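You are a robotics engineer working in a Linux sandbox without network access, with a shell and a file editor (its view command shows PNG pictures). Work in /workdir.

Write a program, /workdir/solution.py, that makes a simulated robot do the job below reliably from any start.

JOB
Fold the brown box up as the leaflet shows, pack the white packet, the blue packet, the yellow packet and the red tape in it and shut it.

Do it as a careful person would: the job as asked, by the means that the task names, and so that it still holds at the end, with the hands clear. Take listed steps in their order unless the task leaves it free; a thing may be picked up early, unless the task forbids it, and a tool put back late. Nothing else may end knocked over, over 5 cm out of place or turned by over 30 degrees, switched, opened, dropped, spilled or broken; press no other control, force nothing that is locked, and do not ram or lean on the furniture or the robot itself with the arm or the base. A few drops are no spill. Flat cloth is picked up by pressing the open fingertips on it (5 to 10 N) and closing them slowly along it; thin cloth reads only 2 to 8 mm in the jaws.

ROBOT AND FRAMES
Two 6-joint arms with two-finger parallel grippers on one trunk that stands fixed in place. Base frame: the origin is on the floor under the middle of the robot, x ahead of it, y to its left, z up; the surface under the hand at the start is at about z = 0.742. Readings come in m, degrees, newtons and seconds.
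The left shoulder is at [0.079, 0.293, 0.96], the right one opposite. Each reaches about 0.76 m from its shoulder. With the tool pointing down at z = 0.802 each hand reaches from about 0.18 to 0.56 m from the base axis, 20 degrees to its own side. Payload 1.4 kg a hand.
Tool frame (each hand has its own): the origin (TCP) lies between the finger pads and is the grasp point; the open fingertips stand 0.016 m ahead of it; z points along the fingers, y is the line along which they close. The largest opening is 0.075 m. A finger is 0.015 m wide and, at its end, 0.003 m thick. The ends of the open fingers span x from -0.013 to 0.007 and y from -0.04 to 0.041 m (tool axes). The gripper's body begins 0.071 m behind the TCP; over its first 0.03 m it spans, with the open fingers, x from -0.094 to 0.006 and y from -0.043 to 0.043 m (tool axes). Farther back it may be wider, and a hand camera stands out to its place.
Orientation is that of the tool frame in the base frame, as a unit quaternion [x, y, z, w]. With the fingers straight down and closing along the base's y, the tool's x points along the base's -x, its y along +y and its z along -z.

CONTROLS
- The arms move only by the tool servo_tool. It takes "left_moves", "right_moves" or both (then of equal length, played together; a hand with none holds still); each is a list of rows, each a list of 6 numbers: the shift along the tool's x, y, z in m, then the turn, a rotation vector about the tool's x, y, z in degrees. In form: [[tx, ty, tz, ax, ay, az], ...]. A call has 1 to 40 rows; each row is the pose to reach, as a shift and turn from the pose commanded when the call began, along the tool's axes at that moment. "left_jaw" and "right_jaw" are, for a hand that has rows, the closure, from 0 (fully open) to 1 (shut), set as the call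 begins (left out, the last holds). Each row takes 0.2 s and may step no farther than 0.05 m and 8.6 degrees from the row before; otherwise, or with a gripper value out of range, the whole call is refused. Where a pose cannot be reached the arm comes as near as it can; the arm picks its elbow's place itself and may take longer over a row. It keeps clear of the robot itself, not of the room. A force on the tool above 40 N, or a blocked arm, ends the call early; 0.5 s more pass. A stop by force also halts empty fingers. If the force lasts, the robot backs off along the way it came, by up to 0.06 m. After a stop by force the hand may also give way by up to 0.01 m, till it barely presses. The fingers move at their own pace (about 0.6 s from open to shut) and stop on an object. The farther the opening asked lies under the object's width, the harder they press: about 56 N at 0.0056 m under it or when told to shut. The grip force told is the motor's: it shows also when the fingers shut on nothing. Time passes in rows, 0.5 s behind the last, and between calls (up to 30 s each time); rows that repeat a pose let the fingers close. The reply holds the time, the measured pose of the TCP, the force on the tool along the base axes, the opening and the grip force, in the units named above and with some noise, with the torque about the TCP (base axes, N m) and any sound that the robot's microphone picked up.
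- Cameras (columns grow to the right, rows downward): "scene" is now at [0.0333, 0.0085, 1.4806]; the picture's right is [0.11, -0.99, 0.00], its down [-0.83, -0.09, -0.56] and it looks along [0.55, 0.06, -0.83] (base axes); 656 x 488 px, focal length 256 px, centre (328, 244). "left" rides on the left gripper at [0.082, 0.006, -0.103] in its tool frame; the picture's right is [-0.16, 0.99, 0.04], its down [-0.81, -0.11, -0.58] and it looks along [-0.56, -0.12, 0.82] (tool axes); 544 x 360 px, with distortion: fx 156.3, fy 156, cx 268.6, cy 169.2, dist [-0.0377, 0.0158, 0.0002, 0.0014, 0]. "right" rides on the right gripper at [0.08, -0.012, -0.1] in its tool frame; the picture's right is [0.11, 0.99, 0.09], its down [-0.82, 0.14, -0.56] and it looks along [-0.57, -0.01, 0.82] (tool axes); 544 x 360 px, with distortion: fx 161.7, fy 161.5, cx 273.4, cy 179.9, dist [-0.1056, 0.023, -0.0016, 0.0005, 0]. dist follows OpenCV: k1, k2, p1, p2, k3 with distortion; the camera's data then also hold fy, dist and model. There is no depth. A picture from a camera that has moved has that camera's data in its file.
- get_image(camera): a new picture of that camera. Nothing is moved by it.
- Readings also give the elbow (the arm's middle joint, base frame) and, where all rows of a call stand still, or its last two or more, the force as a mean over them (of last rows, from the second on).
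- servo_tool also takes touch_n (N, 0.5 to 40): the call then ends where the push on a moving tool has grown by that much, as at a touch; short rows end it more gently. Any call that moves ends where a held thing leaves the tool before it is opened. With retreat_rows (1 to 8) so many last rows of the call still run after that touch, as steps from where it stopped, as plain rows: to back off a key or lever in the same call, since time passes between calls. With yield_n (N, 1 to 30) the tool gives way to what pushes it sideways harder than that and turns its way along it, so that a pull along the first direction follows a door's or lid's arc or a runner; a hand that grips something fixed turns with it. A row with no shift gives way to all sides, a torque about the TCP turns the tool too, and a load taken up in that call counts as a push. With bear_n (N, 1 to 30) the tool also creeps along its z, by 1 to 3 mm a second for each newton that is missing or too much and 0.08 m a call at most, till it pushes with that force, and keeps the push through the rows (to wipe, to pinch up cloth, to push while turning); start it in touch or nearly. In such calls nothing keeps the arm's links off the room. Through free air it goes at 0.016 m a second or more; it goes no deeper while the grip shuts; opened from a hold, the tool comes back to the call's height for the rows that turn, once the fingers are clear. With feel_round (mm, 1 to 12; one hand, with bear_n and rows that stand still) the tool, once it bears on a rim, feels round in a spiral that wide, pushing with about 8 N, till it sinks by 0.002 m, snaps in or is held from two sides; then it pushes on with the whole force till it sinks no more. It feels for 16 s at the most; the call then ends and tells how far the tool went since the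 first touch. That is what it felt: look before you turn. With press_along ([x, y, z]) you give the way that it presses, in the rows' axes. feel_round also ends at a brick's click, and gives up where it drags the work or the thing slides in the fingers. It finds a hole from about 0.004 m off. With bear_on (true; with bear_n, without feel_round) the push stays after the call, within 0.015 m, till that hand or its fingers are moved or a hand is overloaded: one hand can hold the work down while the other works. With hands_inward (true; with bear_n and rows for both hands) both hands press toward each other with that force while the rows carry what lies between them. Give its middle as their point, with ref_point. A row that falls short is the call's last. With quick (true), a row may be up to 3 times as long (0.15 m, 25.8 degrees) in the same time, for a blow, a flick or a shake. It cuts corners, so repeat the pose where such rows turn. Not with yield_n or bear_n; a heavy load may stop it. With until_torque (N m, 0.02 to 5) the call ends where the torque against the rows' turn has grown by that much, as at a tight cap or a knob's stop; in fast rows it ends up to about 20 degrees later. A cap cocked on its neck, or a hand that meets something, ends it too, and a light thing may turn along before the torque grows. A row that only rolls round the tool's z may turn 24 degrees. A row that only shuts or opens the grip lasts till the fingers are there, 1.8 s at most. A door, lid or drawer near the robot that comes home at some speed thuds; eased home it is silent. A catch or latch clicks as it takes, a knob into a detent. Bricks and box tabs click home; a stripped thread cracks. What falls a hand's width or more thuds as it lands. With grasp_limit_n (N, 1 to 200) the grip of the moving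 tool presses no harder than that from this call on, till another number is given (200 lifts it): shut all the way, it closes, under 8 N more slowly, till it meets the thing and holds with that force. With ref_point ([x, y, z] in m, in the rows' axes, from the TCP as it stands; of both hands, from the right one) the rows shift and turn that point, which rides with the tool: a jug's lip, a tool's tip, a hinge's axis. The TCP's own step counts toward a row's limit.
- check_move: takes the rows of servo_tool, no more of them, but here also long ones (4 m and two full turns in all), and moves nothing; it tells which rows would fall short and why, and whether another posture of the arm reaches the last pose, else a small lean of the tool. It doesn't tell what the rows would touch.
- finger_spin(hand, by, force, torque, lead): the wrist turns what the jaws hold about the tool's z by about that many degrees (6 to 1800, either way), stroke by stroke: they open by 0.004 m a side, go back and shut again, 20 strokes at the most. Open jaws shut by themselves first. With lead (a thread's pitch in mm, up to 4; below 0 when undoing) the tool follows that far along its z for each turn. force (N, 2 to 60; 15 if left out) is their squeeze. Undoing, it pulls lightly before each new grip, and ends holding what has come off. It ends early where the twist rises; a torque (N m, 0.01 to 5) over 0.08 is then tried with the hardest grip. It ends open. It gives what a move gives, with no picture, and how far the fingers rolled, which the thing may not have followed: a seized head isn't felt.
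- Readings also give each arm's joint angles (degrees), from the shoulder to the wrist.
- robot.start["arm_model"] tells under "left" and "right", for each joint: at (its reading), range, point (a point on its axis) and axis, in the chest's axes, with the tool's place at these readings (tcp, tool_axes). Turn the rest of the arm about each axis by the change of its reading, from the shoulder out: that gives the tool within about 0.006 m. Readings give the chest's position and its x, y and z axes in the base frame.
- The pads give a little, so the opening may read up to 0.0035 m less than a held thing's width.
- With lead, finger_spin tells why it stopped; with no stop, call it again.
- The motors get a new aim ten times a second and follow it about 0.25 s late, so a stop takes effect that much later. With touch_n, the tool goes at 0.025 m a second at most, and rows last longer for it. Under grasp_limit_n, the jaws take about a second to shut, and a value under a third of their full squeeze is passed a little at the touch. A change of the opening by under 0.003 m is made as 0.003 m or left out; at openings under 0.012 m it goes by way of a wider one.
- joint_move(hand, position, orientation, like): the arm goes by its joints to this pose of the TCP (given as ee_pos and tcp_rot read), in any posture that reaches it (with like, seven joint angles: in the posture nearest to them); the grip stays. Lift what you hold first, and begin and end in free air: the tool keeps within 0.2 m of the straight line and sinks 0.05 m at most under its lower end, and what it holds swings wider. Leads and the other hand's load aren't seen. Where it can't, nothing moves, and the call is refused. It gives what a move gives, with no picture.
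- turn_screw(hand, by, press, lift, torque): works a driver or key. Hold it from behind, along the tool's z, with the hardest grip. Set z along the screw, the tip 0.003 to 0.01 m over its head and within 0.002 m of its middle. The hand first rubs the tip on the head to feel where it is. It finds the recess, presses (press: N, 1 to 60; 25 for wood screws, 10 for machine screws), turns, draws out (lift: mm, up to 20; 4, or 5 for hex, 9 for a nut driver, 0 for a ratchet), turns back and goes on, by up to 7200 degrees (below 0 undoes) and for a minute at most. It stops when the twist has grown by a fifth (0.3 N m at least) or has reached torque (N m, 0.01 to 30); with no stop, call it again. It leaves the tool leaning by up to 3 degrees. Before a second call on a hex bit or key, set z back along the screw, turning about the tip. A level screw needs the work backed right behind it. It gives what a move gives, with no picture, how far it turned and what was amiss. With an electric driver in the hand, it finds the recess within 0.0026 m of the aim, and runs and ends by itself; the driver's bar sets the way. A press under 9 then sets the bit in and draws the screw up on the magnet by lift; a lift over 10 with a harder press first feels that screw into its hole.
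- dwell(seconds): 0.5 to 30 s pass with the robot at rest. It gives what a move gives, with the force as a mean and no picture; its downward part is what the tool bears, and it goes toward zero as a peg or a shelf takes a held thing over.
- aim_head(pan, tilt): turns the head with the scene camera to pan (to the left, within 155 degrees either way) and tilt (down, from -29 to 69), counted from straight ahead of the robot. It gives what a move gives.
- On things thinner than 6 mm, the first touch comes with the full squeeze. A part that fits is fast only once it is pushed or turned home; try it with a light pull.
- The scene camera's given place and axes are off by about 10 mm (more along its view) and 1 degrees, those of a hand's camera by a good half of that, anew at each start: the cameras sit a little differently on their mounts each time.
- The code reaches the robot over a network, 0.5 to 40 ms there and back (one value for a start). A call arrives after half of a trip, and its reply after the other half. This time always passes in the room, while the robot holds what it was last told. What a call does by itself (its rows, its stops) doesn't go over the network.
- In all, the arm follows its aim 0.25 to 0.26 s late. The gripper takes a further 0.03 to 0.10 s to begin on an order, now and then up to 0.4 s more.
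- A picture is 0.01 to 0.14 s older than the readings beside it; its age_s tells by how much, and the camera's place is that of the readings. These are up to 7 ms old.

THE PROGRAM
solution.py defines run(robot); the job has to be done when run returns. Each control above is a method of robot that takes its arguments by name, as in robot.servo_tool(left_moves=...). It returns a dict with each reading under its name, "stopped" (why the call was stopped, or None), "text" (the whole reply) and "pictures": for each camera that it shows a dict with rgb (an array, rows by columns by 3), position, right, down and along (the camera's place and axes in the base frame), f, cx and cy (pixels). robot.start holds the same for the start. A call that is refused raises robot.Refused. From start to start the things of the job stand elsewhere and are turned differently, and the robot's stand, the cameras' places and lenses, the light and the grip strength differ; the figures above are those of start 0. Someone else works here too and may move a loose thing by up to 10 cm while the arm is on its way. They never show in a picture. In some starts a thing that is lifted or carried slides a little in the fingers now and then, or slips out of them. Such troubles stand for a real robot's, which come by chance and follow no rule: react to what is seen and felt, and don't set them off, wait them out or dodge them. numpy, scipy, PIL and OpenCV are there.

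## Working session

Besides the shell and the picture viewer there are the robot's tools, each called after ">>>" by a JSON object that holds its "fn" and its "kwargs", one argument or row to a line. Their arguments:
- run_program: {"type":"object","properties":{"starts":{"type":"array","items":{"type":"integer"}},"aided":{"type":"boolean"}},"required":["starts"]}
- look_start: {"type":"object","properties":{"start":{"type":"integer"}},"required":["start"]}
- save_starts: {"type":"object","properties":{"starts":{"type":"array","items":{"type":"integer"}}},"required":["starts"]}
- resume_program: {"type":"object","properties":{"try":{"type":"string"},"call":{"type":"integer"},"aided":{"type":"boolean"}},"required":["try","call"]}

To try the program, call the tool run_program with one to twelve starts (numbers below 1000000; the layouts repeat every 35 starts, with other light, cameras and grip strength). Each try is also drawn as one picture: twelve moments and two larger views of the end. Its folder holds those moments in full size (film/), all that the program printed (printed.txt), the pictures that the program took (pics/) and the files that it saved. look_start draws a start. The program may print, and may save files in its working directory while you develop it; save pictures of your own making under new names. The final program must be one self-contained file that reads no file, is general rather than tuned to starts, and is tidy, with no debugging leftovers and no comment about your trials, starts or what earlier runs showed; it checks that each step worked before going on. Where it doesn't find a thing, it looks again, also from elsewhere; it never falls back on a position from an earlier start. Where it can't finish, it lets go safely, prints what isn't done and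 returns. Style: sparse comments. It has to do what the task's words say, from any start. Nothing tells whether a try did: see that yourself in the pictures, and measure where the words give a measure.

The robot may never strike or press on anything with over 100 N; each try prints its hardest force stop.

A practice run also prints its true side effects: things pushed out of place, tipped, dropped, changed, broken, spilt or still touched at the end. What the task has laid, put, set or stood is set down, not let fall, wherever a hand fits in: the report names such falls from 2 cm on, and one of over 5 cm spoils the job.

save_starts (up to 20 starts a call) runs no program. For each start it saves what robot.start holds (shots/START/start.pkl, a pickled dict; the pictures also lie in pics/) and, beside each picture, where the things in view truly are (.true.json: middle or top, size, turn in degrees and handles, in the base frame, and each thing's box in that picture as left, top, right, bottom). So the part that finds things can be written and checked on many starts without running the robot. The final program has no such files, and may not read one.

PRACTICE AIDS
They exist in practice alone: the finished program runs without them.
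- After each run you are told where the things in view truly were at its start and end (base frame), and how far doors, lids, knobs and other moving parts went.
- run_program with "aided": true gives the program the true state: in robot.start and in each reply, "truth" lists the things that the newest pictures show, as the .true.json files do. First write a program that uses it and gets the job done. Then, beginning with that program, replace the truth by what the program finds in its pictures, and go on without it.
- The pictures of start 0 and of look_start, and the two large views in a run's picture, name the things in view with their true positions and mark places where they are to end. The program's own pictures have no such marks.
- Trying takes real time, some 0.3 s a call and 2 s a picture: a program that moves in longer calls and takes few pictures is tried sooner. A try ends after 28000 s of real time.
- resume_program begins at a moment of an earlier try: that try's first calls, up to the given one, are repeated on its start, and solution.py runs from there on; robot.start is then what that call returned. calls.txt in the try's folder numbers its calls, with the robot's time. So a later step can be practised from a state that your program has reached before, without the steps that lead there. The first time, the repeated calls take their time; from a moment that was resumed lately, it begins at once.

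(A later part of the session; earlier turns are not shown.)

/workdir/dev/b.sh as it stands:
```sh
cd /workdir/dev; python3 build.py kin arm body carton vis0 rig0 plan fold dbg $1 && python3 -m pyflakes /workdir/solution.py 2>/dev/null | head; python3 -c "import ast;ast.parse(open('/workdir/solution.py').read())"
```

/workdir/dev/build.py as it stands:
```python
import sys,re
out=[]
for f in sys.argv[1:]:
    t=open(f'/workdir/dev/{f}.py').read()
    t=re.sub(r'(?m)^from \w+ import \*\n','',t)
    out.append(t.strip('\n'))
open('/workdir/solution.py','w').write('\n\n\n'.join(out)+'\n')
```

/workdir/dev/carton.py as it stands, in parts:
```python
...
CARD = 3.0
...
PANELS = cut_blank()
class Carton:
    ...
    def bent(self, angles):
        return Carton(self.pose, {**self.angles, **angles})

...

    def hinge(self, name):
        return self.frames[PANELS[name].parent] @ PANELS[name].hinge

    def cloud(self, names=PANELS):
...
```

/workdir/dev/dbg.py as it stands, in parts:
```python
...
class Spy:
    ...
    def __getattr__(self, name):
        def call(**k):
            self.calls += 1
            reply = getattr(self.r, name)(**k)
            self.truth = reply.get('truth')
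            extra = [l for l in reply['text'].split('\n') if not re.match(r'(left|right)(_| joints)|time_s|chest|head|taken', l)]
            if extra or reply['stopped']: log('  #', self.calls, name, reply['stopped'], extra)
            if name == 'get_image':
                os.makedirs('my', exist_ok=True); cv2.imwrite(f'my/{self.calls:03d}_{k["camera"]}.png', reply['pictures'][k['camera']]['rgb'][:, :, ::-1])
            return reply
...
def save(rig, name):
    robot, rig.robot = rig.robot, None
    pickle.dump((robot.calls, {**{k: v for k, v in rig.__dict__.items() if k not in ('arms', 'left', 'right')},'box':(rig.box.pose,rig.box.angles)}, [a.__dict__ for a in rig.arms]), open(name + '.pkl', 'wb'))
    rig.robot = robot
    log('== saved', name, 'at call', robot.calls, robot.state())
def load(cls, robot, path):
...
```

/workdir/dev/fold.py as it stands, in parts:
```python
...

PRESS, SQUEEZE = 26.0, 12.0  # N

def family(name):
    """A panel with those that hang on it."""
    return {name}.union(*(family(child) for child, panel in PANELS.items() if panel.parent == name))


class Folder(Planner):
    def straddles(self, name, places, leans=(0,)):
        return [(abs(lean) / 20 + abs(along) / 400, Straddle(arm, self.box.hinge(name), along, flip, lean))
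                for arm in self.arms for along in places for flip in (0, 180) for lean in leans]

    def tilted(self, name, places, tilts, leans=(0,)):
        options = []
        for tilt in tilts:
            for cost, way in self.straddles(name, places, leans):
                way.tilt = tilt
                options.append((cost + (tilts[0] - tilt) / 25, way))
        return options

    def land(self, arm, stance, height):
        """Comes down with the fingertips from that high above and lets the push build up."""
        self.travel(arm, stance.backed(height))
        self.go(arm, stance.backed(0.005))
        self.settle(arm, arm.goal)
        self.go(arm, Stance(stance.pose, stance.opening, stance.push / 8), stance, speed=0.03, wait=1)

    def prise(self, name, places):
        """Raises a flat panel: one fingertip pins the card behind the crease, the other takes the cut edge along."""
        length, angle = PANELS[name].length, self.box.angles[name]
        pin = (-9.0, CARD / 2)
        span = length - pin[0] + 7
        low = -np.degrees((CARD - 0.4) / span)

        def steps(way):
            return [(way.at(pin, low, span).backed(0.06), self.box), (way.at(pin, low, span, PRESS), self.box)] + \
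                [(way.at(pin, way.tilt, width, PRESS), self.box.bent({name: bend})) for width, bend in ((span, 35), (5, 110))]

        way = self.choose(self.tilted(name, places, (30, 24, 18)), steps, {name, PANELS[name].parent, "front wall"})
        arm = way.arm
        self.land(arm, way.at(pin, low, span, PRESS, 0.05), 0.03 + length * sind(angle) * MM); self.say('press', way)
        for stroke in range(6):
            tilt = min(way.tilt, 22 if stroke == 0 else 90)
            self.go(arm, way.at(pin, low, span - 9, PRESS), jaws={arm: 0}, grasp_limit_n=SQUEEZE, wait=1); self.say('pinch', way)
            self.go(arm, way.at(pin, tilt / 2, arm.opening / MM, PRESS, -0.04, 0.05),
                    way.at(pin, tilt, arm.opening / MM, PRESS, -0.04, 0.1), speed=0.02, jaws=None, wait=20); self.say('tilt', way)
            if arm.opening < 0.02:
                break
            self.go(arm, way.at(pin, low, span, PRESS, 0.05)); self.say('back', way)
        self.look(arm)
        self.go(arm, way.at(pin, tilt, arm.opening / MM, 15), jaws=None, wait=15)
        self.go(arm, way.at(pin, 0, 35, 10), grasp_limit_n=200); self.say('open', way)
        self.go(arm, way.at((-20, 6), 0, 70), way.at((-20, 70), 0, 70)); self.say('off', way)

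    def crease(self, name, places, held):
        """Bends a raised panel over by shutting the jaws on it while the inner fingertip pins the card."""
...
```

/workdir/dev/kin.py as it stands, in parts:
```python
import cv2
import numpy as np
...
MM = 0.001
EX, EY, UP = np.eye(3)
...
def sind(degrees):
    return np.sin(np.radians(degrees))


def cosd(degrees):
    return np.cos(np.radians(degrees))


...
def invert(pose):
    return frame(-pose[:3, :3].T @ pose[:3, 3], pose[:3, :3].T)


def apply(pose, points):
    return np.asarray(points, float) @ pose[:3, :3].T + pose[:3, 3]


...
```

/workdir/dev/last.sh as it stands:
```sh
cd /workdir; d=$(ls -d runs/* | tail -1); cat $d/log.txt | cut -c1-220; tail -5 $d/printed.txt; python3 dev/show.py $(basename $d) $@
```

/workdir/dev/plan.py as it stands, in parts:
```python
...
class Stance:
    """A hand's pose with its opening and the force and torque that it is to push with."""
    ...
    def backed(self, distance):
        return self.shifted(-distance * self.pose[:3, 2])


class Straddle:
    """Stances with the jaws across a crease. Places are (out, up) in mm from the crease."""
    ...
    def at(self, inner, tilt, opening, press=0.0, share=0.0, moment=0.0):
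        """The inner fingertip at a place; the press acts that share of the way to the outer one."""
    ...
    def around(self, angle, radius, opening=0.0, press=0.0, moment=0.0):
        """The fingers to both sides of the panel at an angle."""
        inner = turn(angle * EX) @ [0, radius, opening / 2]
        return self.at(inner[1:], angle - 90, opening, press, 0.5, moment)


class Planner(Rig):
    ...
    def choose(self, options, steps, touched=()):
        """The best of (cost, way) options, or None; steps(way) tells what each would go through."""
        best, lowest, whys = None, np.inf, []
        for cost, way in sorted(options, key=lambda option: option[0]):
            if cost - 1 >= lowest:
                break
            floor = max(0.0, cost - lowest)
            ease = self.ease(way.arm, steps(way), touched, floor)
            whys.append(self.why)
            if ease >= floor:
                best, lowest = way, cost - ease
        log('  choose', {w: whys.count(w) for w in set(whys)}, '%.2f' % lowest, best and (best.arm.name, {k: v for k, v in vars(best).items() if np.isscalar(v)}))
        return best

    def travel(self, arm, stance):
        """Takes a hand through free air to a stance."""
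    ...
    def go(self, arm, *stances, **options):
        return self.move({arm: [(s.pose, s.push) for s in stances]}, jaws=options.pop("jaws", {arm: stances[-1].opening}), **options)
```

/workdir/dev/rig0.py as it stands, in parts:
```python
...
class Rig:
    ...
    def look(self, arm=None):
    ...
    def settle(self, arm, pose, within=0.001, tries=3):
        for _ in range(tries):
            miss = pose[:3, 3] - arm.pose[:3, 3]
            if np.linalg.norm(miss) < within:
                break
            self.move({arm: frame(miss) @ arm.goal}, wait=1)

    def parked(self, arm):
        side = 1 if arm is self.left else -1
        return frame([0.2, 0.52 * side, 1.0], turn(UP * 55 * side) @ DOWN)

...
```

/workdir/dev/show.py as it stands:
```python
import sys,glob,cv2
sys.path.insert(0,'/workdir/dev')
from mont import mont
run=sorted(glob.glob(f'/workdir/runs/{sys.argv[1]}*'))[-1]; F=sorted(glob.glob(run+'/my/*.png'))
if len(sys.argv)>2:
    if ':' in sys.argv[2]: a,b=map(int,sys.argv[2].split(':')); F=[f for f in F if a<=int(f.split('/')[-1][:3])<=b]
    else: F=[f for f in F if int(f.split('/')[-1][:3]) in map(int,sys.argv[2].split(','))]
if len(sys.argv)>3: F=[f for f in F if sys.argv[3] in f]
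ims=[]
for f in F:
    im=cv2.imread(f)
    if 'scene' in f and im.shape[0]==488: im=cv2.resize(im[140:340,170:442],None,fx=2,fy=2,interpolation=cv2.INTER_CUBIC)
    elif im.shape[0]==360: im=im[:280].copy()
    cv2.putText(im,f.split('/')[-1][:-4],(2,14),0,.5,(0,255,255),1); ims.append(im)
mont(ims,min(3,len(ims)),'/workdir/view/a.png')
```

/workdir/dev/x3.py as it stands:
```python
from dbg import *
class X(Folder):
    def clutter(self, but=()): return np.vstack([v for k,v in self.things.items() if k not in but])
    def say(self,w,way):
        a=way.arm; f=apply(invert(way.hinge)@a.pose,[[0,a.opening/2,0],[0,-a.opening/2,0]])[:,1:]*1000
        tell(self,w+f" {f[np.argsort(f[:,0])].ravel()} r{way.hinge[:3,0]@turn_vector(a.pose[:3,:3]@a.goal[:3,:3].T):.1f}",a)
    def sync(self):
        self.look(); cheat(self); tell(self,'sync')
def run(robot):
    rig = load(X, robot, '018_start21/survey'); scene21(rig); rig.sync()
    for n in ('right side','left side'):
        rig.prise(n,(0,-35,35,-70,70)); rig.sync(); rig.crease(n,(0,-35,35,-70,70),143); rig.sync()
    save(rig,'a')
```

```bash
cd /workdir/dev; python3 - <<'E'
s=open('fold.py').read()
a=s.index('    def prise(')
s=s[:a]+'''    def stroke(self, name, places, held):
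        """Bends a panel on, to the held angle at most: one fingertip pins the card behind the crease, the other takes the panel along."""
        length, angle = PANELS[name].length, self.box.angles[name]
        pin = (-min(length + 7, 67 - length * cosd(angle)), CARD / 2)
        held = min(held, 50 - 2.5 * pin[0])
        depth = CARD / 2 - np.dot([sind(held), -cosd(held)], pin)
        low, press = (-2, PRESS) if angle < 8 else (0, PRESS - 4)

        def end(way):
            width = max(depth / sind(min(180 - held + way.tilt, 90)), -pin[0] - 24)
            return min(np.degrees(np.arcsin(depth / width)) + held - 180 if width > depth else 90, way.tilt), width

        def steps(way):
            return [(way.at(pin, low, 75).backed(0.06), self.box), (way.at(pin, low, 75, press), self.box)] + \\
                [(way.at(pin, way.tilt, width, press), self.box.bent({name: bend}))
                 for width, bend in ((60, angle + way.tilt), (end(way)[1], held))[:1 + (angle > 20)]]

        tilts = (22, 16) if angle < 8 else (45, 38, 31, 24) if angle < 50 else (30, 25, 20)
        way = self.choose(self.tilted(name, places, tilts, (0,) if angle < 8 else (0, -15, 15)), steps,
                          {name, PANELS[name].parent, "front wall", "floor"})
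        arm, (last, narrowest) = way.arm, end(way)
        self.land(arm, way.at(pin, low, 75, press, 0.04 if angle < 8 else 0), 0.025 + length * sind(angle) * MM); self.say('press', way)
        tilts = list(np.linspace(low, way.tilt, int(way.tilt / 11) + 2))
        for tilt in tilts + tilts[-1:] * 6:
            width = arm.opening / MM
            self.go(arm, way.at(pin, tilt, max(width - 6, narrowest), press, -0.02 * (tilt > low), 0.003 * tilt), speed=0.03,
                    jaws={arm: max(width - 11, narrowest) * MM}, grasp_limit_n=SQUEEZE, wait=1); self.say('tilt', way)
            if tilt == way.tilt and not narrowest + 1.5 < arm.opening / MM < width - 1.5:
                break
        width = arm.opening / MM
        tilt = last if width < narrowest + 3 else tilt
        self.go(arm, way.at(pin, tilt, width, press, 0.3 * (tilt < way.tilt), 0.1), jaws=None)
        self.robot.dwell(seconds=7); self.look(arm); self.say('held', way)
        for share, force in ((0.15, 12), (0.5, 6), (1, 2)):
            self.go(arm, way.at(pin, tilt * (1 - share), width + share * (75 - width), force), grasp_limit_n=200)
        self.go(arm, way.at(pin, 0, 75).backed(0.075)); self.say('off', way)
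'''
s=s.replace("PRESS, SQUEEZE = 26.0","PRESS, SQUEEZE = 25.0")
open('fold.py','w').write(s)
s=open('x3.py').read()
s=s.replace("rig.prise(n,(0,-35,35,-70,70)); rig.sync(); rig.crease(n,(0,-35,35,-70,70),143); rig.sync()","""for k in range(6):
            if rig.box.angles[n]<80: rig.stroke(n,(0,-35,35,-70,70),146); rig.sync()""")
open('x3.py','w').write(s)
s=open('dbg.py').read()
s=s.replace("head|taken'","head|taken|stops so far|stopped in'").replace("name, reply['stopped'], extra)","name, (reply['stopped'] or '')[:75], extra)")
open('dbg.py','w').write(s)
E
bash b.sh x3
```

```text
(no output)
```

>>> {"fn": "resume_program", "kwargs": {
  "try": "018_start21",
  "call": 34,
  "aided": true
}}

```text
start 21: the program ran to its end; ended at 375 s after 218 calls; force stops 0; side effects: none; picture: runs/030_start21/film.png
truly, at the start (base frame, m): brown box middle [0.386, -0.063, 0.75], turned 173.0 degrees; white packet middle [0.472, 0.172, 0.759], turned 78.0 degrees; brown box inside top [0.386, -0.065, 0.751], turned 173.0 degrees; blue packet middle [0.594, 0.135, 0.759], turned 65.0 degrees; yellow packet middle [0.4, 0.222, 0.758], turned -19.0 degrees; red tape middle [0.324, 0.18, 0.758], turned 21.0 degrees; brown box right side middle [0.27, -0.05, 0.75], turned to 0.0 degrees (shut 90.0, open 0.0); brown box right back ear middle [0.256, -0.171, 0.75], turned to 0.0 degrees (shut 90.0, open 0.0); brown box inner wall middle [0.407, 0.115, 0.75], turned to 0.0 degrees (shut 90.0, open 0.0); brown box wall top middle [0.404, 0.087, 0.75], turned to -0.0 degrees (shut 90.0, open 0.0); brown box right front ear middle [0.284, 0.072, 0.75], turned to -0.0 degrees (shut 90.0, open 0.0); brown box back wall middle [0.373, -0.185,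 0.75], turned to -0.0 degrees (shut 90.0, open 0.0); brown box front wall middle [0.4, 0.058, 0.75], turned to -0.0 degrees (shut 90.0, open 0.0); small buffing wheel middle [0.301, 0.381, 0.755], turned -74.0 degrees; knurled nut middle [0.372, 0.382, 0.756], turned 108.0 degrees; large buffing wheel middle [0.226, 0.389, 0.755], turned -97.0 degrees
truly, at the end (base frame, m): brown box middle [0.379, -0.061, 0.75], turned 174.0 degrees; white packet middle [0.472, 0.172, 0.759], turned 78.0 degrees; brown box inside top [0.379, -0.062, 0.751], turned 174.0 degrees; blue packet middle [0.594, 0.135, 0.759], turned 65.0 degrees; yellow packet middle [0.4, 0.222, 0.758], turned -19.0 degrees; red tape middle [0.324, 0.18, 0.758], turned 21.0 degrees; brown box left side middle [0.474, -0.071, 0.775], turned to 82.2 degrees (shut 90.0, open 0.0); brown box left back ear middle [0.46, -0.192, 0.775], turned to -0.2 degrees (shut 90.0, open 0.0); brown box left front ear middle [0.487, 0.051, 0.775], turned to -0.2 degrees (shut 90.0, open 0.0); brown box back wall middle [0.366, -0.182, 0.75], turned to 0.0 degrees (shut 90.0, open 0.0); brown box front wall middle [0.392, 0.061, 0.75], turned to 0.1 degrees (shut 90.0, open 0.0); brown box right side middle [0.284, -0.05, 0.775], turned to 80.9 degrees (shut 90.0, open 0.0); brown box wall top middle [0.396, 0.089, 0.75], turned to -0.0 degrees (shut 90.0, open 0.0); box leaflet middle [0.665, -0.13, 0.881], turned -91.0 degrees; brown box inner wall middle [0.399, 0.118, 0.75], turned to -0.0 degrees (shut 90.0, open 0.0); brown box right back ear middle [0.271, -0.171, 0.775], turned to -0.3 degrees (shut 90.0, open 0.0)
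truly, parts that move: brown box right side turns from 90 (shut) to 0 (open) degrees: 0 at the start, 0 to 138 on the way, 80.9 at the end; brown box right back ear turns from 90 (shut) to 0 (open) degrees: 0 at the start, -7 to 0 on the way, -0.3 at the end; brown box inner wall turns from 90 (shut) to 0 (open) degrees: 0 at the start, 0 to 0 on the way, -0 at the end; brown box wall top turns from 90 (shut) to 0 (open) degrees: -0 at the start, -0.1 to -0 on the way, -0 at the end; brown box right front ear turns from 90 (shut) to 0 (open) degrees: -0 at the start, -7 to -0 on the way, -0.3 at the end; brown box back wall turns from 90 (shut) to 0 (open) degrees: -0 at the start, -0 to 0.2 on the way, 0 at the end; brown box front wall turns from 90 (shut) to 0 (open) degrees: -0 at the start, -0 to 0.2 on the way, 0.1 at the end; brown box lid flap turns from 90 (shut) to 0 (open) degrees: 0 at the start, 0 to 0 on the way, 0 at the end
```

```bash
bash /workdir/dev/last.sh
```

```text
35 sync: | box386,-63,750/173/0
  choose {'plate': 1, 'reach': 2} -1.00 ('right', {'along': 0, 'flip': 0, 'lean': 0, 'tilt': 22})
39 press [-12.1  -2.6  62.8  -4. ] r0.9: r 116.9,0.6,-3.3 e4,1,-4 F1,-0,26 o74.9 |
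40 tilt [-12.2  -1.8  53.6  -3.6] r0.4: r 112.2,-1.2,-2.7 e2,-1,-3 F2,-0,25 o65.8 | box386,-63,750/174/0
41 tilt [-13.3  -1.5  49.7   5.5] r0.3: r 109.7,-0.6,2.0 e4,-1,-3 F3,0,25 o63.4 | Rs=11
42 tilt [-14.4  -1.5  46.3  14.1] r0.4: r 107.4,-0.8,6.3 e4,-1,-2 F2,1,25 o62.7 | Rs=21
43 tilt [-15.8  -1.7  40.8  21.3] r0.1: r 104.0,-0.4,9.8 e2,-0,-2 F2,1,26 o61.1 | Rs=31
44 tilt [-16.   -1.6  40.5  21.6] r0.3: r 103.7,-0.3,10.0 e3,-0,-2 F2,0,25 o61.1 | Rs=32
47 held [-14.8  -1.2  41.9  21.5] r-0.2: r 105.0,-1.0,10.1 e1,-1,-3 F0,-1,26 o61.1 | Rs=31
51 off [-15.8  76.4  59.1  76.7] r0.2: r 113.1,1.2,76.6 e0,1,0 F1,-0,-1 o74.9 | Rs=13
52 sync: |
  choose {'touched': 1, 'plate': 1, 'things': 1, 'reach': 14} -0.82 ('right', {'along': -70, 'flip': 0, 'lean': 0, 'tilt': 45})
58 press [-14.6  -0.1  60.3   0.8] r0.7: r 114.3,68.4,0.4 e3,-2,-1 F1,-1,22 o74.9 |
59 tilt [-14.7  -0.3  51.9   0.6] r0.8: r 110.1,68.9,0.1 e1,-1,-1 F1,-1,21 o66.6 |
60 tilt [-14.9   0.1  47.9  11. ] r0.8: r 108.0,69.8,5.6 e4,-0,-1 F2,-1,24 o63.7 | Rs=26
61 tilt [-15.4  -0.   42.8  19.7] r0.8: r 105.2,69.9,9.8 e4,-0,-1 F2,-0,22 o61.4 | Rs=37
62 tilt [-15.5  -0.4  35.2  26.1] r0.6: r 101.3,70.0,12.8 e2,-0,-1 F2,-0,22 o57.2 | box388,-63,750/174/0 Rs=47
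63 tilt [-11.1  -0.3  26.3  27.9] r1.0: r 99.1,69.6,13.8 e4,-0,-3 F-1,-2,20 o46.8 | box395,-63,750/174/0 Rs=48
64 tilt [-12.1  -1.3  19.8  32.3] r1.5: r 95.3,70.0,15.5 e7,-0,-0 F4,1,23 o46.3 | Rs=58
67 held [-12.5  -0.8  19.6  32.6] r1.1: r 95.0,69.4,15.9 e4,-1,-2 F-1,-2,20 o46.3 | Rs=57
71 off [-17.7  76.3  57.2  76.5] r0.1: r 111.3,70.5,76.4 e-0,1,-0 F1,-0,-1 o74.9 | box396,-63,750/174/0 Rs=30
72 sync: |
  choose {'table': 2, 'plate': 1, 'things': 1, 'reach': 25} -0.63 ('right', {'along': -35, 'flip': 0, 'lean': 0, 'tilt': 38})
76 press [-19.7  -0.9  55.2   0.2] r0.8: r 109.2,33.9,-0.3 e3,-1,-2 F0,0,22 o74.9 |
77 tilt [-19.2  -0.8  46.6   0.3] r0.9: r 105.2,34.1,-0.2 e2,-1,-2 F0,0,22 o65.8 | box395,-63,750/174/0
78 tilt [-17.6  -0.4  39.9  10.5] r1.3: r 102.7,34.1,5.1 e5,-1,-1 F1,-1,19 o58.5 | box396,-63,750/174/0 Rs=45
79 tilt [-16.7  -0.6  32.5  17.8] r1.5: r 99.4,34.6,8.6 e6,-0,-1 F3,0,22 o52.5 | box398,-63,750/173/0 Rs=58
80 tilt [-12.8  -0.8  24.2  20.9] r2.0: r 97.2,34.6,10.0 e8,-0,-3 F3,2,18 o42.9 | box404,-64,750/173/0 Rs=63
81 tilt [-14.2  -1.5  17.3  25.2] r2.3: r 93.1,34.4,11.9 e10,-1,-1 F4,2,22 o41.3 | box405,-64,750/173/0 Rs=73
82 tilt [-14.3  -1.6  17.1  25.2] r2.5: r 92.9,34.4,11.8 e11,-1,-1 F2,2,20 o41.3 |
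85 held [-13.6  -1.   18.   25.4] r1.9: r 93.7,33.9,12.2 e9,-1,-2 F1,-1,20 o41.1 | Rs=72
89 off [-22.2  76.   52.4  76.5] r0.4: r 106.6,35.0,76.2 e1,-0,-0 F-1,-1,-0 o74.6 | box407,-65,750/173/0 Rs=41
90 sync: |
  choose {'table': 1, 'plate': 1, 'things': 1, 'reach': 26} -0.63 ('right', {'along': -35, 'flip': 0, 'lean': 0, 'tilt': 38})
94 press [-25.2  -1.3  49.4  -0.2] r0.8: r 103.6,33.9,-0.8 e3,-1,-2 F1,0,23 o74.6 |
95 tilt [-24.7  -1.1  40.8  -0.5] r0.5: r 99.5,34.0,-0.8 e2,-1,-2 F3,-0,23 o65.5 |
96 tilt [-25.1  -1.   28.7   7.9] r-0.1: r 93.3,34.1,3.5 e1,-1,-3 F1,1,23 o54.6 | box406,-65,750/173/0 Rs=63
97 tilt [-25.8  -0.9  15.   13.1] r-0.1: r 86.1,34.1,6.1 e-0,-1,-3 F-1,0,20 o43.2 | Rs=86
98 tilt [-27.4  -1.5   1.2  13.9] r-0.2: r 78.4,34.7,6.2 e-1,-0,-4 F2,1,20 o32.5 | Rs=105
99 tilt [-29.5  -2.8 -10.4  12. ] r-0.3: r 71.5,33.2,4.6 e-2,-2,-5 F1,0,22 o24.2 | Rs=120
102 held [-29.7  -3.  -10.6  11.8] r-0.1: r 71.3,33.1,4.4 e-1,-2,-5 F3,-0,20 o24.2 |
106 off [-28.1  76.5  46.5  76.8] r0.2: r 100.7,36.5,76.6 e0,1,0 F1,2,-1 o74.6 | box408,-65,750/173/0 Rs=66
107 sync: |
  choose {'plate': 1, 'reach': 2} -1.00 ('right', {'along': 0, 'flip': 0, 'lean': 0, 'tilt': 30})
113 press [-41.5  -1.9  33.1  -0.3] r1.2: r 87.3,0.1,-1.1 e5,0,-3 F-0,1,22 o74.6 |
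114 tilt [-41.4  -2.   24.1  -1.1] r0.8: r 82.8,0.8,-1.5 e3,1,-3 F1,1,22 o65.5 | box407,-65,750/173/0
115 tilt [-42.7  -1.7  12.3   8.2] r0.2: r 76.3,1.2,3.3 e2,1,-3 F2,0,22 o55.9 | Rs=84
116 tilt [-44.   -1.6  -0.9  13.9] r-0.1: r 69.1,1.1,6.1 e0,1,-4 F1,1,21 o45.8 | Rs=103
117 tilt [-48.2  -2.6 -16.1  15. ] r-1.2: r 59.3,-0.1,6.2 e-3,-0,-5 F2,2,21 o36.7 | Rs=121
118 tilt [-48.1  -2.6 -22.   11.9] r-1.0: r 56.4,-0.0,4.6 e-2,-0,-5 F0,0,20 o29.9 | RBe=-1 RFe=-1 Rs=135
121 held [-48.2  -2.7 -22.3  11.7] r-0.8: r 56.2,-0.1,4.5 e-2,-0,-4 F2,0,19 o29.6 | RBe=-2 RFe=-2
125 off [-45.2  76.7  29.4  76.9] r0.1: r 83.6,0.0,76.8 e1,0,0 F0,2,-1 o74.6 | box409,-65,750/173/0 RBe=-1 RFe=-1 Rs=80
126 sync: |
  choose {'plate': 1, 'reach': 2} -1.00 ('right', {'along': 0, 'flip': 0, 'lean': 0, 'tilt': 30})
130 press [-54.   -2.3  20.6  -1.1] r0.9: r 74.8,-1.9,-1.7 e4,-2,-3 F0,-0,21 o74.6 |
131 tilt [-54.   -1.8  12.   -0.7] r1.0: r 70.5,-1.7,-1.2 e3,-2,-3 F-0,-1,21 o66.0 | box408,-65,750/173/0
132 tilt [-54.7  -1.5  -0.9   8.1] r0.1: r 63.7,-1.8,3.3 e1,-2,-3 F-3,-1,21 o54.6 | Rs=103
133 tilt [-56.2  -2.1 -13.9  13.2] r-0.1: r 56.4,-1.7,5.6 e0,-2,-4 F1,1,20 o45.0 | Rs=129
134 tilt [-59.7  -2.7 -27.4  15.1] r-1.0: r 48.0,-3.2,6.2 e-2,-3,-5 F0,1,20 o36.9 | RBe=-6 RFe=-6 Rs=138
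137 held [-59.9  -2.8 -27.7  15.1] r-0.9: r 47.7,-2.9,6.2 e-2,-3,-5 F2,1,20 o36.9 | RBe=-7 RFe=-7
141 off [-58.2  76.   16.4  76.4] r0.4: r 70.6,-0.5,76.2 e-0,-1,-0 F1,0,-0 o74.6 | box410,-66,750/173/0 RBe=0 RFe=0 Rs=82
142 sync: |
  choose {'leaflet': 5, 'things': 1, 'reach': 34} 0.11 ('right', {'along': 70, 'flip': 0, 'lean': 0, 'tilt': 22})
148 press [-17.4  -5.4  57.2  -8.3] r-0.3: r -111.4,71.5,-6.8 e2,1,-7 F-1,1,26 o74.6 |
149 tilt [-16.8  -4.7  52.1  -6.8] r0.2: r -109.1,71.6,-5.7 e1,2,-6 F3,-0,23 o68.9 |
150 tilt [-21.3  -5.3  46.7   1.4] r-0.4: r -104.2,72.3,-1.9 e3,2,-7 F-2,-0,24 o68.4 | Ls=11
151 tilt [-23.3  -5.1  33.1   7.2] r-1.7: r -96.4,73.5,1.0 e9,3,-8 F1,-1,22 o57.7 | box411,-66,750/173/0 Ls=0
152 tilt [-24.8  -5.9  19.2   9.9] r-2.3: r -88.7,73.2,2.0 e11,3,-9 F-1,0,24 o46.8 |
153 tilt [-24.3  -5.7   9.    6.4] r-2.1: r -83.8,73.5,0.4 e11,3,-9 F-0,-1,22 o35.4 |
154 tilt [-24.1  -5.9  -1.6   2.3] r-2.0: r -78.6,73.2,-1.8 e10,3,-9 F-2,-0,24 o23.9 | box412,-66,750/173/0
155 tilt [-23.9  -5.7  -8.5  -0.1] r-2.0: r -75.3,73.8,-2.9 e9,4,-8 F-2,-0,22 o16.4 |
158 held [-23.9  -5.7  -8.5  -0.1] r-2.0: r -75.3,73.8,-2.9 e8,4,-8 F-1,0,24 o16.4 |
162 off [-16.1  75.7  58.8  75.6] r-0.0: r -112.8,70.7,75.7 e0,1,-1 F-0,1,-1 o74.9 | box410,-66,750/173/0
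163 sync: |
  choose {'leaflet': 5, 'things': 1, 'reach': 34} 0.11 ('right', {'along': 70, 'flip': 0, 'lean': 0, 'tilt': 22})
169 press [-17.5  -5.2  57.   -8.2] r-0.4: r -111.3,71.5,-6.7 e2,1,-7 F2,-0,27 o74.6 |
170 tilt [-17.8  -4.4  52.8  -6.9] r-0.0: r -109.0,70.8,-5.7 e1,1,-6 F0,-1,24 o70.7 | box411,-66,750/173/0
171 tilt [-22.   -5.2  47.9   1.3] r-0.6: r -104.5,71.6,-1.9 e3,2,-7 F-1,-2,23 o70.2 | Ls=12
172 tilt [-24.9  -5.   42.3  10.2] r-1.3: r -100.2,72.0,2.6 e6,2,-7 F-2,-1,22 o68.9 | Ls=22
173 tilt [-25.8  -5.5  36.9  17.6] r-1.8: r -97.1,72.0,6.0 e8,2,-7 F0,-1,23 o66.8 | Ls=33
174 tilt [-25.6  -5.7  36.9  17.8] r-1.4: r -97.1,72.4,6.0 e7,2,-7 F-0,-0,22 o66.8 |
177 held [-24.6  -5.7  38.3  16.8] r-2.3: r -98.3,74.4,5.6 e8,4,-8 F2,-0,24 o66.8 | Ls=32
181 off [-16.5  75.2  58.1  74.8] r-0.3: r -112.3,70.5,75.0 e1,1,-1 F1,-0,-1 o74.6 | Ls=14
182 sync: |
  choose {'leaflet': 13, 'things': 1, 'reach': 106} 0.03 ('right', {'along': 70, 'flip': 0, 'lean': 0, 'tilt': 45})
185 press [-19.6  -3.6  55.3  -4. ] r-0.3: r -109.4,72.1,-3.8 e2,2,-5 F-0,-1,23 o74.9 |
186 tilt [-19.3  -3.2  49.9  -3.5] r-0.3: r -106.8,71.8,-3.3 e2,2,-5 F1,-0,19 o69.2 |
187 tilt [-20.8  -2.7  45.1   7.4] r-0.3: r -103.6,72.3,2.3 e2,2,-4 F-2,0,20 o66.6 | Ls=27
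188 tilt [-24.9  -4.   36.9  14.6] r-1.2: r -97.5,73.3,5.3 e5,3,-6 F-1,0,19 o64.5 | Ls=39
189 tilt [-22.6  -4.4  27.5  19.8] r-1.2: r -94.0,73.7,7.7 e6,4,-7 F-2,-0,19 o55.6 | box405,-66,750/173/0 Ls=45
190 tilt [-19.6  -4.   18.4  22.9] r-0.8: r -90.9,74.2,9.5 e3,4,-7 F-3,-1,16 o46.5 | box399,-66,750/173/0 Ls=48 Rs=81
191 tilt [-21.5  -6.2  11.7  26. ] r-1.0: r -86.6,72.4,9.9 e2,2,-6 F-4,-1,20 o46.3 | box399,-66,750/172/0 Ls=57
194 held [-20.4  -5.2  13.   26.8] r-1.3: r -87.8,74.3,10.8 e3,4,-7 F0,-0,18 o46.3 | Ls=56
198 off [-16.6  74.8  58.3  74.4] r-0.3: r -112.3,73.0,74.6 e-1,3,-2 F3,0,-0 o74.9 | box398,-66,750/173/0 Ls=30
199 sync: |
  choose {'table': 2, 'reach': 10} -0.91 ('right', {'along': 35, 'flip': 180, 'lean': 0, 'tilt': 45})
205 press [-24.6  -3.5  50.3  -4. ] r-0.4: r -104.4,34.3,-3.8 e2,-1,-5 F1,0,22 o74.9 |
206 tilt [-23.8  -3.2  47.2  -3.2] r0.0: r -103.2,33.7,-3.2 e0,-1,-5 F1,2,20 o71.0 | Ls=31
207 tilt [-24.7  -2.5  40.1   7.1] r-0.6: r -99.2,36.6,2.3 e2,2,-4 F-2,0,19 o65.5 | Ls=45
208 tilt [-22.9  -2.4  30.   14. ] r-0.8: r -95.1,35.0,5.8 e2,0,-5 F2,-0,24 o55.4 | box394,-65,750/173/0 Ls=57
209 tilt [-20.6  -2.8  19.6  17.3] r-0.4: r -91.0,33.7,7.2 e-0,-1,-5 F-2,-1,19 o45.0 | box388,-64,750/173/0 Ls=63
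210 tilt [-20.9  -3.3  12.   20.1] r-0.6: r -87.0,33.4,8.4 e-2,-2,-5 F-3,-1,17 o40.3 | box384,-64,750/173/0 Ls=70
211 tilt [-22.   -4.6   6.5  23.5] r-0.4: r -83.8,32.4,9.5 e-3,-3,-4 F-3,2,20 o40.0 | Ls=79
214 held [-21.2  -3.8   7.3  23.9] r-0.7: r -84.6,32.7,10.1 e-2,-2,-6 F-3,-0,18 o39.8 |
218 off [-23.4  75.6  51.5  75.3] r-0.3: r -105.5,35.9,75.4 e1,1,-1 F0,0,-0 o74.9 | box381,-63,750/173/0 Ls=45
219 sync: |
  choose {'table': 1, 'reach': 3} -1.00 ('right', {'along': 0, 'flip': 180, 'lean': 0, 'tilt': 45})
222 press [-31.6  -3.6  43.3  -3.7] r-0.1: r -97.3,-0.2,-3.7 e1,-0,-5 F-0,-1,21 o74.9 |
223 tilt [-30.8  -2.9  33.7  -2.9] r-0.1: r -92.9,-0.4,-2.9 e2,-0,-4 F-1,-2,21 o64.5 | Ls=54
224 tilt [-34.3  -2.4  18.8   4.5] r-1.5: r -83.8,0.8,1.0 e6,1,-5 F0,-0,20 o53.6 | box382,-63,750/173/0 Ls=75
225 tilt [-35.7  -2.2   6.    9.8] r-2.0: r -76.7,0.5,3.8 e7,0,-5 F1,-1,17 o43.4 | Ls=94
226 tilt [-36.5  -2.4  -6.5  11.2] r-2.5: r -70.0,0.3,4.4 e7,0,-6 F0,-0,21 o33.0 | Ls=112
227 tilt [-37.1  -3.  -16.   11.2] r-1.9: r -64.9,0.5,4.1 e7,1,-5 F1,-0,20 o25.5 | Ls=128
228 tilt [-36.2  -3.9 -18.4  12.7] r-2.0: r -64.2,2.1,4.4 e5,2,-6 F3,0,24 o24.4 | Ls=132
231 held [-38.3  -4.4 -20.5  12.3] r-1.8: r -62.1,1.4,4.0 e7,1,-6 F2,1,23 o24.4 |
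235 off [-31.6  75.7  43.3  75.3] r-0.3: r -97.3,1.4,75.5 e1,1,-1 F0,-1,-1 o74.9 | box381,-62,750/174/0 Ls=78
236 sync: |
  choose {'table': 1, 'reach': 3} -1.00 ('right', {'along': 0, 'flip': 180, 'lean': 0, 'tilt': 30})
239 press [-57.3  -2.9  17.6  -2.9] r0.0: r -71.6,0.1,-2.9 e1,0,-4 F0,-1,22 o74.9 |
240 tilt [-56.5  -2.6   9.8  -3.2] r-0.5: r -68.2,-0.1,-2.9 e1,-0,-4 F-0,-1,21 o66.3 | Ls=80
241 tilt [-58.7  -1.9  -2.9   6.5] r-1.4: r -60.7,-0.0,2.3 e4,-0,-4 F-2,-2,19 o56.4 | Ls=107
242 tilt [-59.9  -2.1 -15.3  13. ] r-1.2: r -53.9,-0.3,5.5 e5,-0,-5 F0,1,20 o47.1 | Ls=129
243 tilt [-57.3  -1.8 -24.9  16. ] r-1.3: r -50.4,0.5,7.1 e3,1,-5 F0,1,20 o36.9 | LBe=-6 LFe=-6 Ls=138
244 tilt [-58.7  -2.3 -26.2  15.9] r-0.8: r -49.0,-0.8,6.8 e1,-1,-4 F-1,-0,20 o37.2 | LBe=-8 LFe=-8
247 held [-58.3  -2.  -25.8  16.1] r-0.8: r -49.4,-0.6,7.1 e2,-1,-4 F-1,-0,20 o37.2 |
251 off [-56.1  74.7  18.8  74.2] r-0.4: r -72.9,1.5,74.4 e-0,1,-2 F3,3,-1 o74.9 | box379,-61,750/174/0 LBe=0 LFe=0 Ls=82
252 sync: |
== saved a at call 252 box379,-61,750/174/0 LBe=-0 LFe=-0 Ls=82 RBe=-0 Rs=81 bw=0 fw=0 in=-0 top=-0
```

```bash
cd /workdir/dev
cat >> fold.py <<'E'

    def fold_ear(self, name, held):
        """Pinches an ear from above and rolls it round its crease."""
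        hinge, angle = self.box.hinge(name), self.box.angles[name]
        upward = np.sign(hinge[2, 0])

        def steps(way):
            return [(way.around(angle, 23, 30).backed(0.045), self.box)] + \
                [(way.around(bend, 23), self.box.bent({name: bend})) for bend in np.linspace(angle, way.held, 5)]

        options = []
        for arm, flip, lean, share in product(self.arms, (0, 180), (90, 75, 105), (1, 0.7)):
            way = Straddle(arm, hinge, 3 * upward, flip, lean * upward)
            way.held = angle + share * (held - angle)
            options.append((abs(lean - 90) / 20 + 4 * (1 - share), way))
        way = self.choose(options, steps, family(PANELS[name].parent))
        arm, rest = way.arm, 0.6 * way.held
        self.travel(arm, way.around(angle, 23, 30).backed(0.045))
        self.go(arm, way.around(angle, 23, 30))
        self.settle(arm, arm.goal)
        self.go(arm, way.around(angle, 23), wait=2); self.say('pinch', way)
        for bend in np.linspace(angle, way.held, 5)[1:]:
            self.go(arm, *[way.around(b, 23) for b in np.linspace(angle, bend, 6)[1:]]); angle = bend; self.say('roll', way)
        self.robot.dwell(seconds=7); self.look(arm); self.say('held', way)
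        self.go(arm, *[way.around(b, 23) for b in np.linspace(way.held, rest, 9)[1:]]); self.say('back', way)
        self.go(arm, way.around(rest, 23, 25), wait=2)
        self.go(arm, way.around(rest, 23, 25).backed(0.045)); self.say('off', way)
E
sed -i 's/^import cv2/from itertools import product\n\nimport cv2/' kin.py
python3 - <<'E'
s=open('x3.py').read()
a=s.index('def run')
open('dbg.py','a').write(s[s.index('class X'):a])
open('x3.py','w').write('''from dbg import *
def run(robot):
    rig = load(X, robot, '030_start21/a'); rig.sync()
    for n in ('left back ear','left front ear','right back ear','right front ear'):
        rig.fold_ear(n,135); rig.sync()
        if rig.left.goal[1,3]<.3: rig.travel(rig.left,Stance(rig.parked(rig.left)))
    save(rig,'a')
''')
E
bash b.sh x3
```

```text
(no output)
```

>>> {"fn": "resume_program", "kwargs": {
  "try": "030_start21",
  "call": 252,
  "aided": true
}}

```text
start 21: the program crashed; ended at 398 s after 15 calls; force stops 0; side effects: none; picture: runs/031_start21/film.png
truly, at the start (base frame, m): brown box middle [0.386, -0.063, 0.75], turned 173.0 degrees; white packet middle [0.472, 0.172, 0.759], turned 78.0 degrees; brown box inside top [0.386, -0.065, 0.751], turned 173.0 degrees; blue packet middle [0.594, 0.135, 0.759], turned 65.0 degrees; yellow packet middle [0.4, 0.222, 0.758], turned -19.0 degrees; red tape middle [0.324, 0.18, 0.758], turned 21.0 degrees; brown box right side middle [0.27, -0.05, 0.75], turned to 0.0 degrees (shut 90.0, open 0.0); brown box right back ear middle [0.256, -0.171, 0.75], turned to 0.0 degrees (shut 90.0, open 0.0); brown box inner wall middle [0.407, 0.115, 0.75], turned to 0.0 degrees (shut 90.0, open 0.0); brown box wall top middle [0.404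, 0.087, 0.75], turned to -0.0 degrees (shut 90.0, open 0.0); brown box right front ear middle [0.284, 0.072, 0.75], turned to -0.0 degrees (shut 90.0, open 0.0); brown box back wall middle [0.373, -0.185, 0.75], turned to -0.0 degrees (shut 90.0, open 0.0); brown box front wall middle [0.4, 0.058, 0.75], turned to -0.0 degrees (shut 90.0, open 0.0); small buffing wheel middle [0.301, 0.381, 0.755], turned -74.0 degrees; knurled nut middle [0.372, 0.382, 0.756], turned 108.0 degrees; large buffing wheel middle [0.226, 0.389, 0.755], turned -97.0 degrees
truly, at the end (base frame, m): brown box middle [0.408, -0.041, 0.75], turned 160.0 degrees; white packet middle [0.479, 0.184, 0.759], turned 73.0 degrees; brown box inside top [0.408, -0.043, 0.751], turned 160.0 degrees; blue packet middle [0.594, 0.135, 0.759], turned 65.0 degrees; yellow packet middle [0.4, 0.222, 0.758], turned -19.0 degrees; red tape middle [0.324, 0.186, 0.758], turned 24.0 degrees; brown box left back ear middle [0.437, -0.164, 0.779], turned to 66.2 degrees (shut 90.0, open 0.0); brown box back wall middle [0.366, -0.156, 0.75], turned to -0.1 degrees (shut 90.0, open 0.0); brown box left side middle [0.497, -0.074, 0.775], turned to 82.2 degrees (shut 90.0, open 0.0); brown box left lid wing middle [0.425, -0.306, 0.75], turned to 0.0 degrees (shut 90.0, open 0.0); brown box lid middle [0.326, -0.266, 0.75], turned to 0.1 degrees (shut 90.0, open 0.0); brown box right back ear middle [0.277, -0.123, 0.775], turned to -0.3 degrees (shut 90.0, open 0.0); brown box right side middle [0.319, -0.008, 0.775], turned to 80.9 degrees (shut 90.0, open 0.0); box leaflet middle [0.665, -0.13, 0.881], turned -91.0 degrees; brown box left front ear middle [0.54, 0.041, 0.775], turned to -0.2 degrees (shut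 90.0, open 0.0); brown box right lid wing middle [0.224, -0.232, 0.75], turned to 0.0 degrees (shut 90.0, open 0.0)
truly, parts that move: brown box right side turns from 90 (shut) to 0 (open) degrees: 0 at the start, 0 to 138 on the way, 80.9 at the end; brown box right back ear turns from 90 (shut) to 0 (open) degrees: 0 at the start, -7 to 0 on the way, -0.3 at the end; brown box inner wall turns from 90 (shut) to 0 (open) degrees: 0 at the start, 0 to 0 on the way, -0 at the end; brown box wall top turns from 90 (shut) to 0 (open) degrees: -0 at the start, -0.1 to -0 on the way, -0 at the end; brown box right front ear turns from 90 (shut) to 0 (open) degrees: -0 at the start, -7 to -0 on the way, -0.3 at the end; brown box back wall turns from 90 (shut) to 0 (open) degrees: -0 at the start, -1.2 to 0.2 on the way, -0.1 at the end; brown box front wall turns from 90 (shut) to 0 (open) degrees: -0 at the start, -0 to 0.9 on the way, 0.9 at the end; brown box lid flap turns from 90 (shut) to 0 (open) degrees: 0 at the start, 0 to 0 on the way, 0 at the end
Traceback (most recent call last):
  File "solution.py", line 953, in run
    rig.fold_ear(n,135); rig.sync()
    ~~~~~~~~~~~~^^^^^^^
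  File "solution.py", line 862, in fold_ear
    arm, rest = way.arm, 0.6 * way.held
                ^^^^^^^
AttributeError: 'NoneType' object has no attribute 'arm'
```

```bash
bash /workdir/dev/last.sh
```

```text
253 sync: | box379,-61,750/174/0 Ls=82 Rs=81
  choose {'reach': 3, 'leaflet': 1} -1.00 ('right', {'along': np.float64(-3.0), 'flip': 180, 'lean': np.float64(-90.0), 'held': 135.0})
257 pinch [30.9 -1.3 30.9  0.8] r0.1: r -95.7,123.9,28.6 e-0,0,-1 F-2,-1,2 o2.1 | LBe=-1
258 roll [26.4 19.2 27.5 17.4] r-0.4: r -77.3,119.9,31.2 e1,2,-0 F2,0,0 o2.1 | box380,-58,750/173/0 LBe=31
259 roll [10.1 29.8 12.  29. ] r-0.4: r -66.3,104.1,33.0 e1,-1,-0 F4,3,0 o2.1 | box381,-57,750/172/0 LBe=64
260 roll [-7.1 30.6 -5.  31. ] r-0.5: r -65.0,86.9,33.4 e1,-0,0 F0,0,-1 o2.1 | box382,-57,750/172/0 LBe=98
261 roll [-24.8  23.2 -23.3  24.7] r-1.4: r -72.1,68.9,34.9 e2,-2,3 F1,1,1 o2.1 | box407,-39,751/159/1 LBe=117 bw=-1 fw=1
263 held [-24.8  23.2 -23.3  24.7] r-1.4: r -72.1,68.9,34.9 e2,-2,3 F1,1,1 o2.1 |
264 back [ 0.4 29.8  2.5 29.5] r-0.1: r -66.3,94.5,34.4 e-1,-3,1 F2,0,-0 o2.1 | box408,-41,751/160/1 LBe=66
266 off [-8.8 33.2 16.1 29.2] r-0.1: r -70.6,96.6,77.3 e1,-1,-1 F3,1,0 o25.2 | box408,-41,750/160/0 bw=0
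267 sync: |
  choose {'reach': 24} inf None
    ~~~~~~~~~~~~^^^^^^^
  File "solution.py", line 862, in fold_ear
    arm, rest = way.arm, 0.6 * way.held
                ^^^^^^^
AttributeError: 'NoneType' object has no attribute 'arm'
```

```bash
cd /workdir/dev; cat > x3.py <<'E'
from dbg import *
def run(robot):
    rig = load(X, robot, '030_start21/a'); rig.sync()
    def park():
        for a in rig.arms:
            if abs(a.goal[1,3])<.5: rig.travel(a,Stance(rig.parked(a)))
    say=rig.say; rig.say=lambda w,way: w in('held','off') and say(w,way)
    for n in ('left back ear','left front ear','right back ear','right front ear'):
        rig.fold_ear(n,112); rig.sync(); park()
    save(rig,'a')
    for k in range(4):
        rig.stroke('inner wall',(0,-15,15,-77,77),170); rig.sync()
        save(rig,f'b{k}')
E
python3 - <<'E'
s=open('fold.py').read()
s=s.replace('''        length, angle = PANELS[name].length, self.box.angles[name]
        pin =''','''        hinge, length, angle = self.box.crease(name)
        pin =''')
s=s.replace("Straddle(arm, self.box.hinge(name), along","Straddle(arm, self.box.crease(name)[0], along")
s=s.replace("hinge, angle = self.box.hinge(name), self.box.angles[name]","hinge, _, angle = self.box.crease(name)")
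open('fold.py','w').write(s)
s=open('carton.py').read()
s=s.replace('''    def hinge(self, name):
        return self.frames[PANELS[name].parent] @ PANELS[name].hinge
''','''    def crease(self, name):
        """A panel's hinge, length and angle. The two creases of the wall's top count as one."""
        panel = PANELS["wall top" if name == "inner wall" else name]
        hinge = self.frames[panel.parent] @ panel.hinge
        edge = apply(invert(hinge) @ self.frames[name] @ PANELS[name].hinge, PANELS[name].length * MM * EY) / MM
        return hinge, np.hypot(*edge[1:]), np.degrees(np.arctan2(-edge[1], edge[2])) + 90
''')
open('carton.py','w').write(s)
s=open('plan.py').read()
s=s.replace("{k: v for k, v in vars(best).items() if np.isscalar(v)}","[(k, round(v)) for k, v in vars(best).items() if np.isscalar(v)]")
open('plan.py','w').write(s)
E
bash b.sh x3
```

```text
(no output)
```

View /workdir/view/a.png

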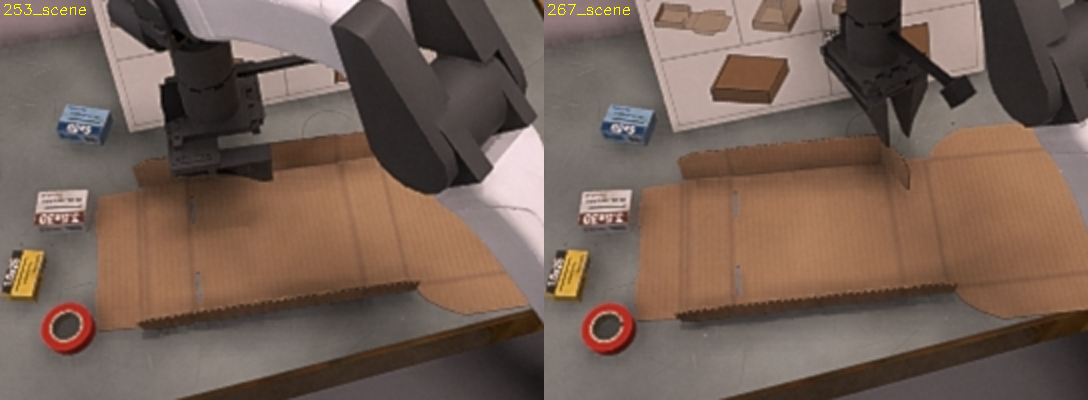

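>>> {"fn": "resume_program", "kwargs": {
  "try": "030_start21",
  "call": 252,
  "aided": true
}}

```text
start 21: the program crashed; ended at 402 s after 16 calls; force stops 0; side effects: none; picture: runs/032_start21/film.png
truly, at the start (base frame, m): brown box middle [0.386, -0.063, 0.75], turned 173.0 degrees; white packet middle [0.472, 0.172, 0.759], turned 78.0 degrees; brown box inside top [0.386, -0.065, 0.751], turned 173.0 degrees; blue packet middle [0.594, 0.135, 0.759], turned 65.0 degrees; yellow packet middle [0.4, 0.222, 0.758], turned -19.0 degrees; red tape middle [0.324, 0.18, 0.758], turned 21.0 degrees; brown box right side middle [0.27, -0.05, 0.75], turned to 0.0 degrees (shut 90.0, open 0.0); brown box right back ear middle [0.256, -0.171, 0.75], turned to 0.0 degrees (shut 90.0, open 0.0); brown box inner wall middle [0.407, 0.115, 0.75], turned to 0.0 degrees (shut 90.0, open 0.0); brown box wall top middle [0.404, 0.087, 0.75], turned to -0.0 degrees (shut 90.0, open 0.0); brown box right front ear middle [0.284, 0.072, 0.75], turned to -0.0 degrees (shut 90.0, open 0.0); brown box back wall middle [0.373, -0.185, 0.75], turned to -0.0 degrees (shut 90.0, open 0.0); brown box front wall middle [0.4, 0.058, 0.75], turned to -0.0 degrees (shut 90.0, open 0.0); small buffing wheel middle [0.301, 0.381, 0.755], turned -74.0 degrees; knurled nut middle [0.372, 0.382, 0.756], turned 108.0 degrees; large buffing wheel middle [0.226, 0.389, 0.755], turned -97.0 degrees
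truly, at the end (base frame, m): brown box middle [0.384, -0.058, 0.75], turned 171.0 degrees; white packet middle [0.472, 0.172, 0.759], turned 78.0 degrees; brown box inside top [0.384, -0.06, 0.751], turned 171.0 degrees; blue packet middle [0.594, 0.135, 0.759], turned 65.0 degrees; yellow packet middle [0.4, 0.222, 0.758], turned -19.0 degrees; red tape middle [0.324, 0.183, 0.758], turned 22.0 degrees; polishing case middle [0.211, 0.621, 0.785], turned -91.0 degrees; large buffing wheel middle [0.226, 0.389, 0.755], turned -97.0 degrees; brown box lid flap middle [0.332, -0.406, 0.75], turned to 0.0 degrees (shut 90.0, open 0.0); small buffing wheel middle [0.301, 0.381, 0.755], turned -74.0 degrees; oil bottle middle [0.413, 0.492, 0.786], turned -107.0 degrees; brown polish bar middle [0.396, 0.544, 0.76], turned -87.0 degrees; white polish bar middle [0.39, 0.594, 0.76], turned -89.0 degrees; knurled nut middle [0.372, 0.382, 0.756], turned 108.0 degrees; green polish bar middle [0.392, 0.671, 0.76], turned -104.0 degrees; brown box right lid wing middle [0.242, -0.283, 0.75], turned to 0.0 degrees (shut 90.0, open 0.0)
truly, parts that move: brown box right side turns from 90 (shut) to 0 (open) degrees: 0 at the start, 0 to 80.9 on the way, 80.9 at the end; brown box right back ear turns from 90 (shut) to 0 (open) degrees: 0 at the start, -0.3 to 0 on the way, -0.3 at the end; brown box inner wall turns from 90 (shut) to 0 (open) degrees: 0 at the start, 0 to 0 on the way, -0 at the end; brown box wall top turns from 90 (shut) to 0 (open) degrees: -0 at the start, -0 to -0 on the way, -0 at the end; brown box right front ear turns from 90 (shut) to 0 (open) degrees: -0 at the start, -0 to -0 on the way, -0 at the end; brown box back wall turns from 90 (shut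) to 0 (open) degrees: -0 at the start, -0.2 to 0.1 on the way, -0 at the end; brown box front wall turns from 90 (shut) to 0 (open) degrees: -0 at the start, -0 to 0.1 on the way, 0.1 at the end; brown box left side turns from 90 (shut) to 0 (open) degrees: 82.2 at the start, 82 to 82.4 on the way, 82.1 at the end
Traceback (most recent call last):
  File "solution.py", line 961, in run
    rig.fold_ear(n,112); rig.sync(); park()
    ~~~~~~~~~~~~^^^^^^^
  File "solution.py", line 866, in fold_ear
    arm, rest = way.arm, 0.6 * way.held
                ^^^^^^^
AttributeError: 'NoneType' object has no attribute 'arm'
```

```bash
bash /workdir/dev/last.sh 0:999 scene
```

```text
253 sync: | box379,-61,750/174/0 Ls=82 Rs=81
  choose {'leaflet': 1, 'reach': 3} -1.00 ('right', [('along', -3), ('flip', 180), ('lean', -90), ('held', 112)])
263 held [-12.8  28.8 -10.9  29.6] r-0.4: r -66.6,81.1,33.2 e1,-0,0 F0,1,-0 o2.1 | box382,-57,750/172/0 LBe=108
266 off [ 0.7 33.8 23.9 24.1] r0.2: r -72.9,105.3,77.4 e1,0,-0 F-0,-1,-1 o25.2 | box384,-58,750/171/0 LBe=63
267 sync: |
  choose {'reach': 24} inf None
    ~~~~~~~~~~~~^^^^^^^
  File "solution.py", line 866, in fold_ear
    arm, rest = way.arm, 0.6 * way.held
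                ^^^^^^^
AttributeError: 'NoneType' object has no attribute 'arm'
```

```bash
cd /workdir/dev; sed -i 's/(90, 75, 105), (1, 0.7))/(90, 75, 105, 60, 120, 45, 135), (1, 0.7))/; s/abs(lean - 90) \/ 20 + 4/abs(lean - 90) \/ 50 + 4/' fold.py; bash b.sh x3
```

```text
(no output)
```

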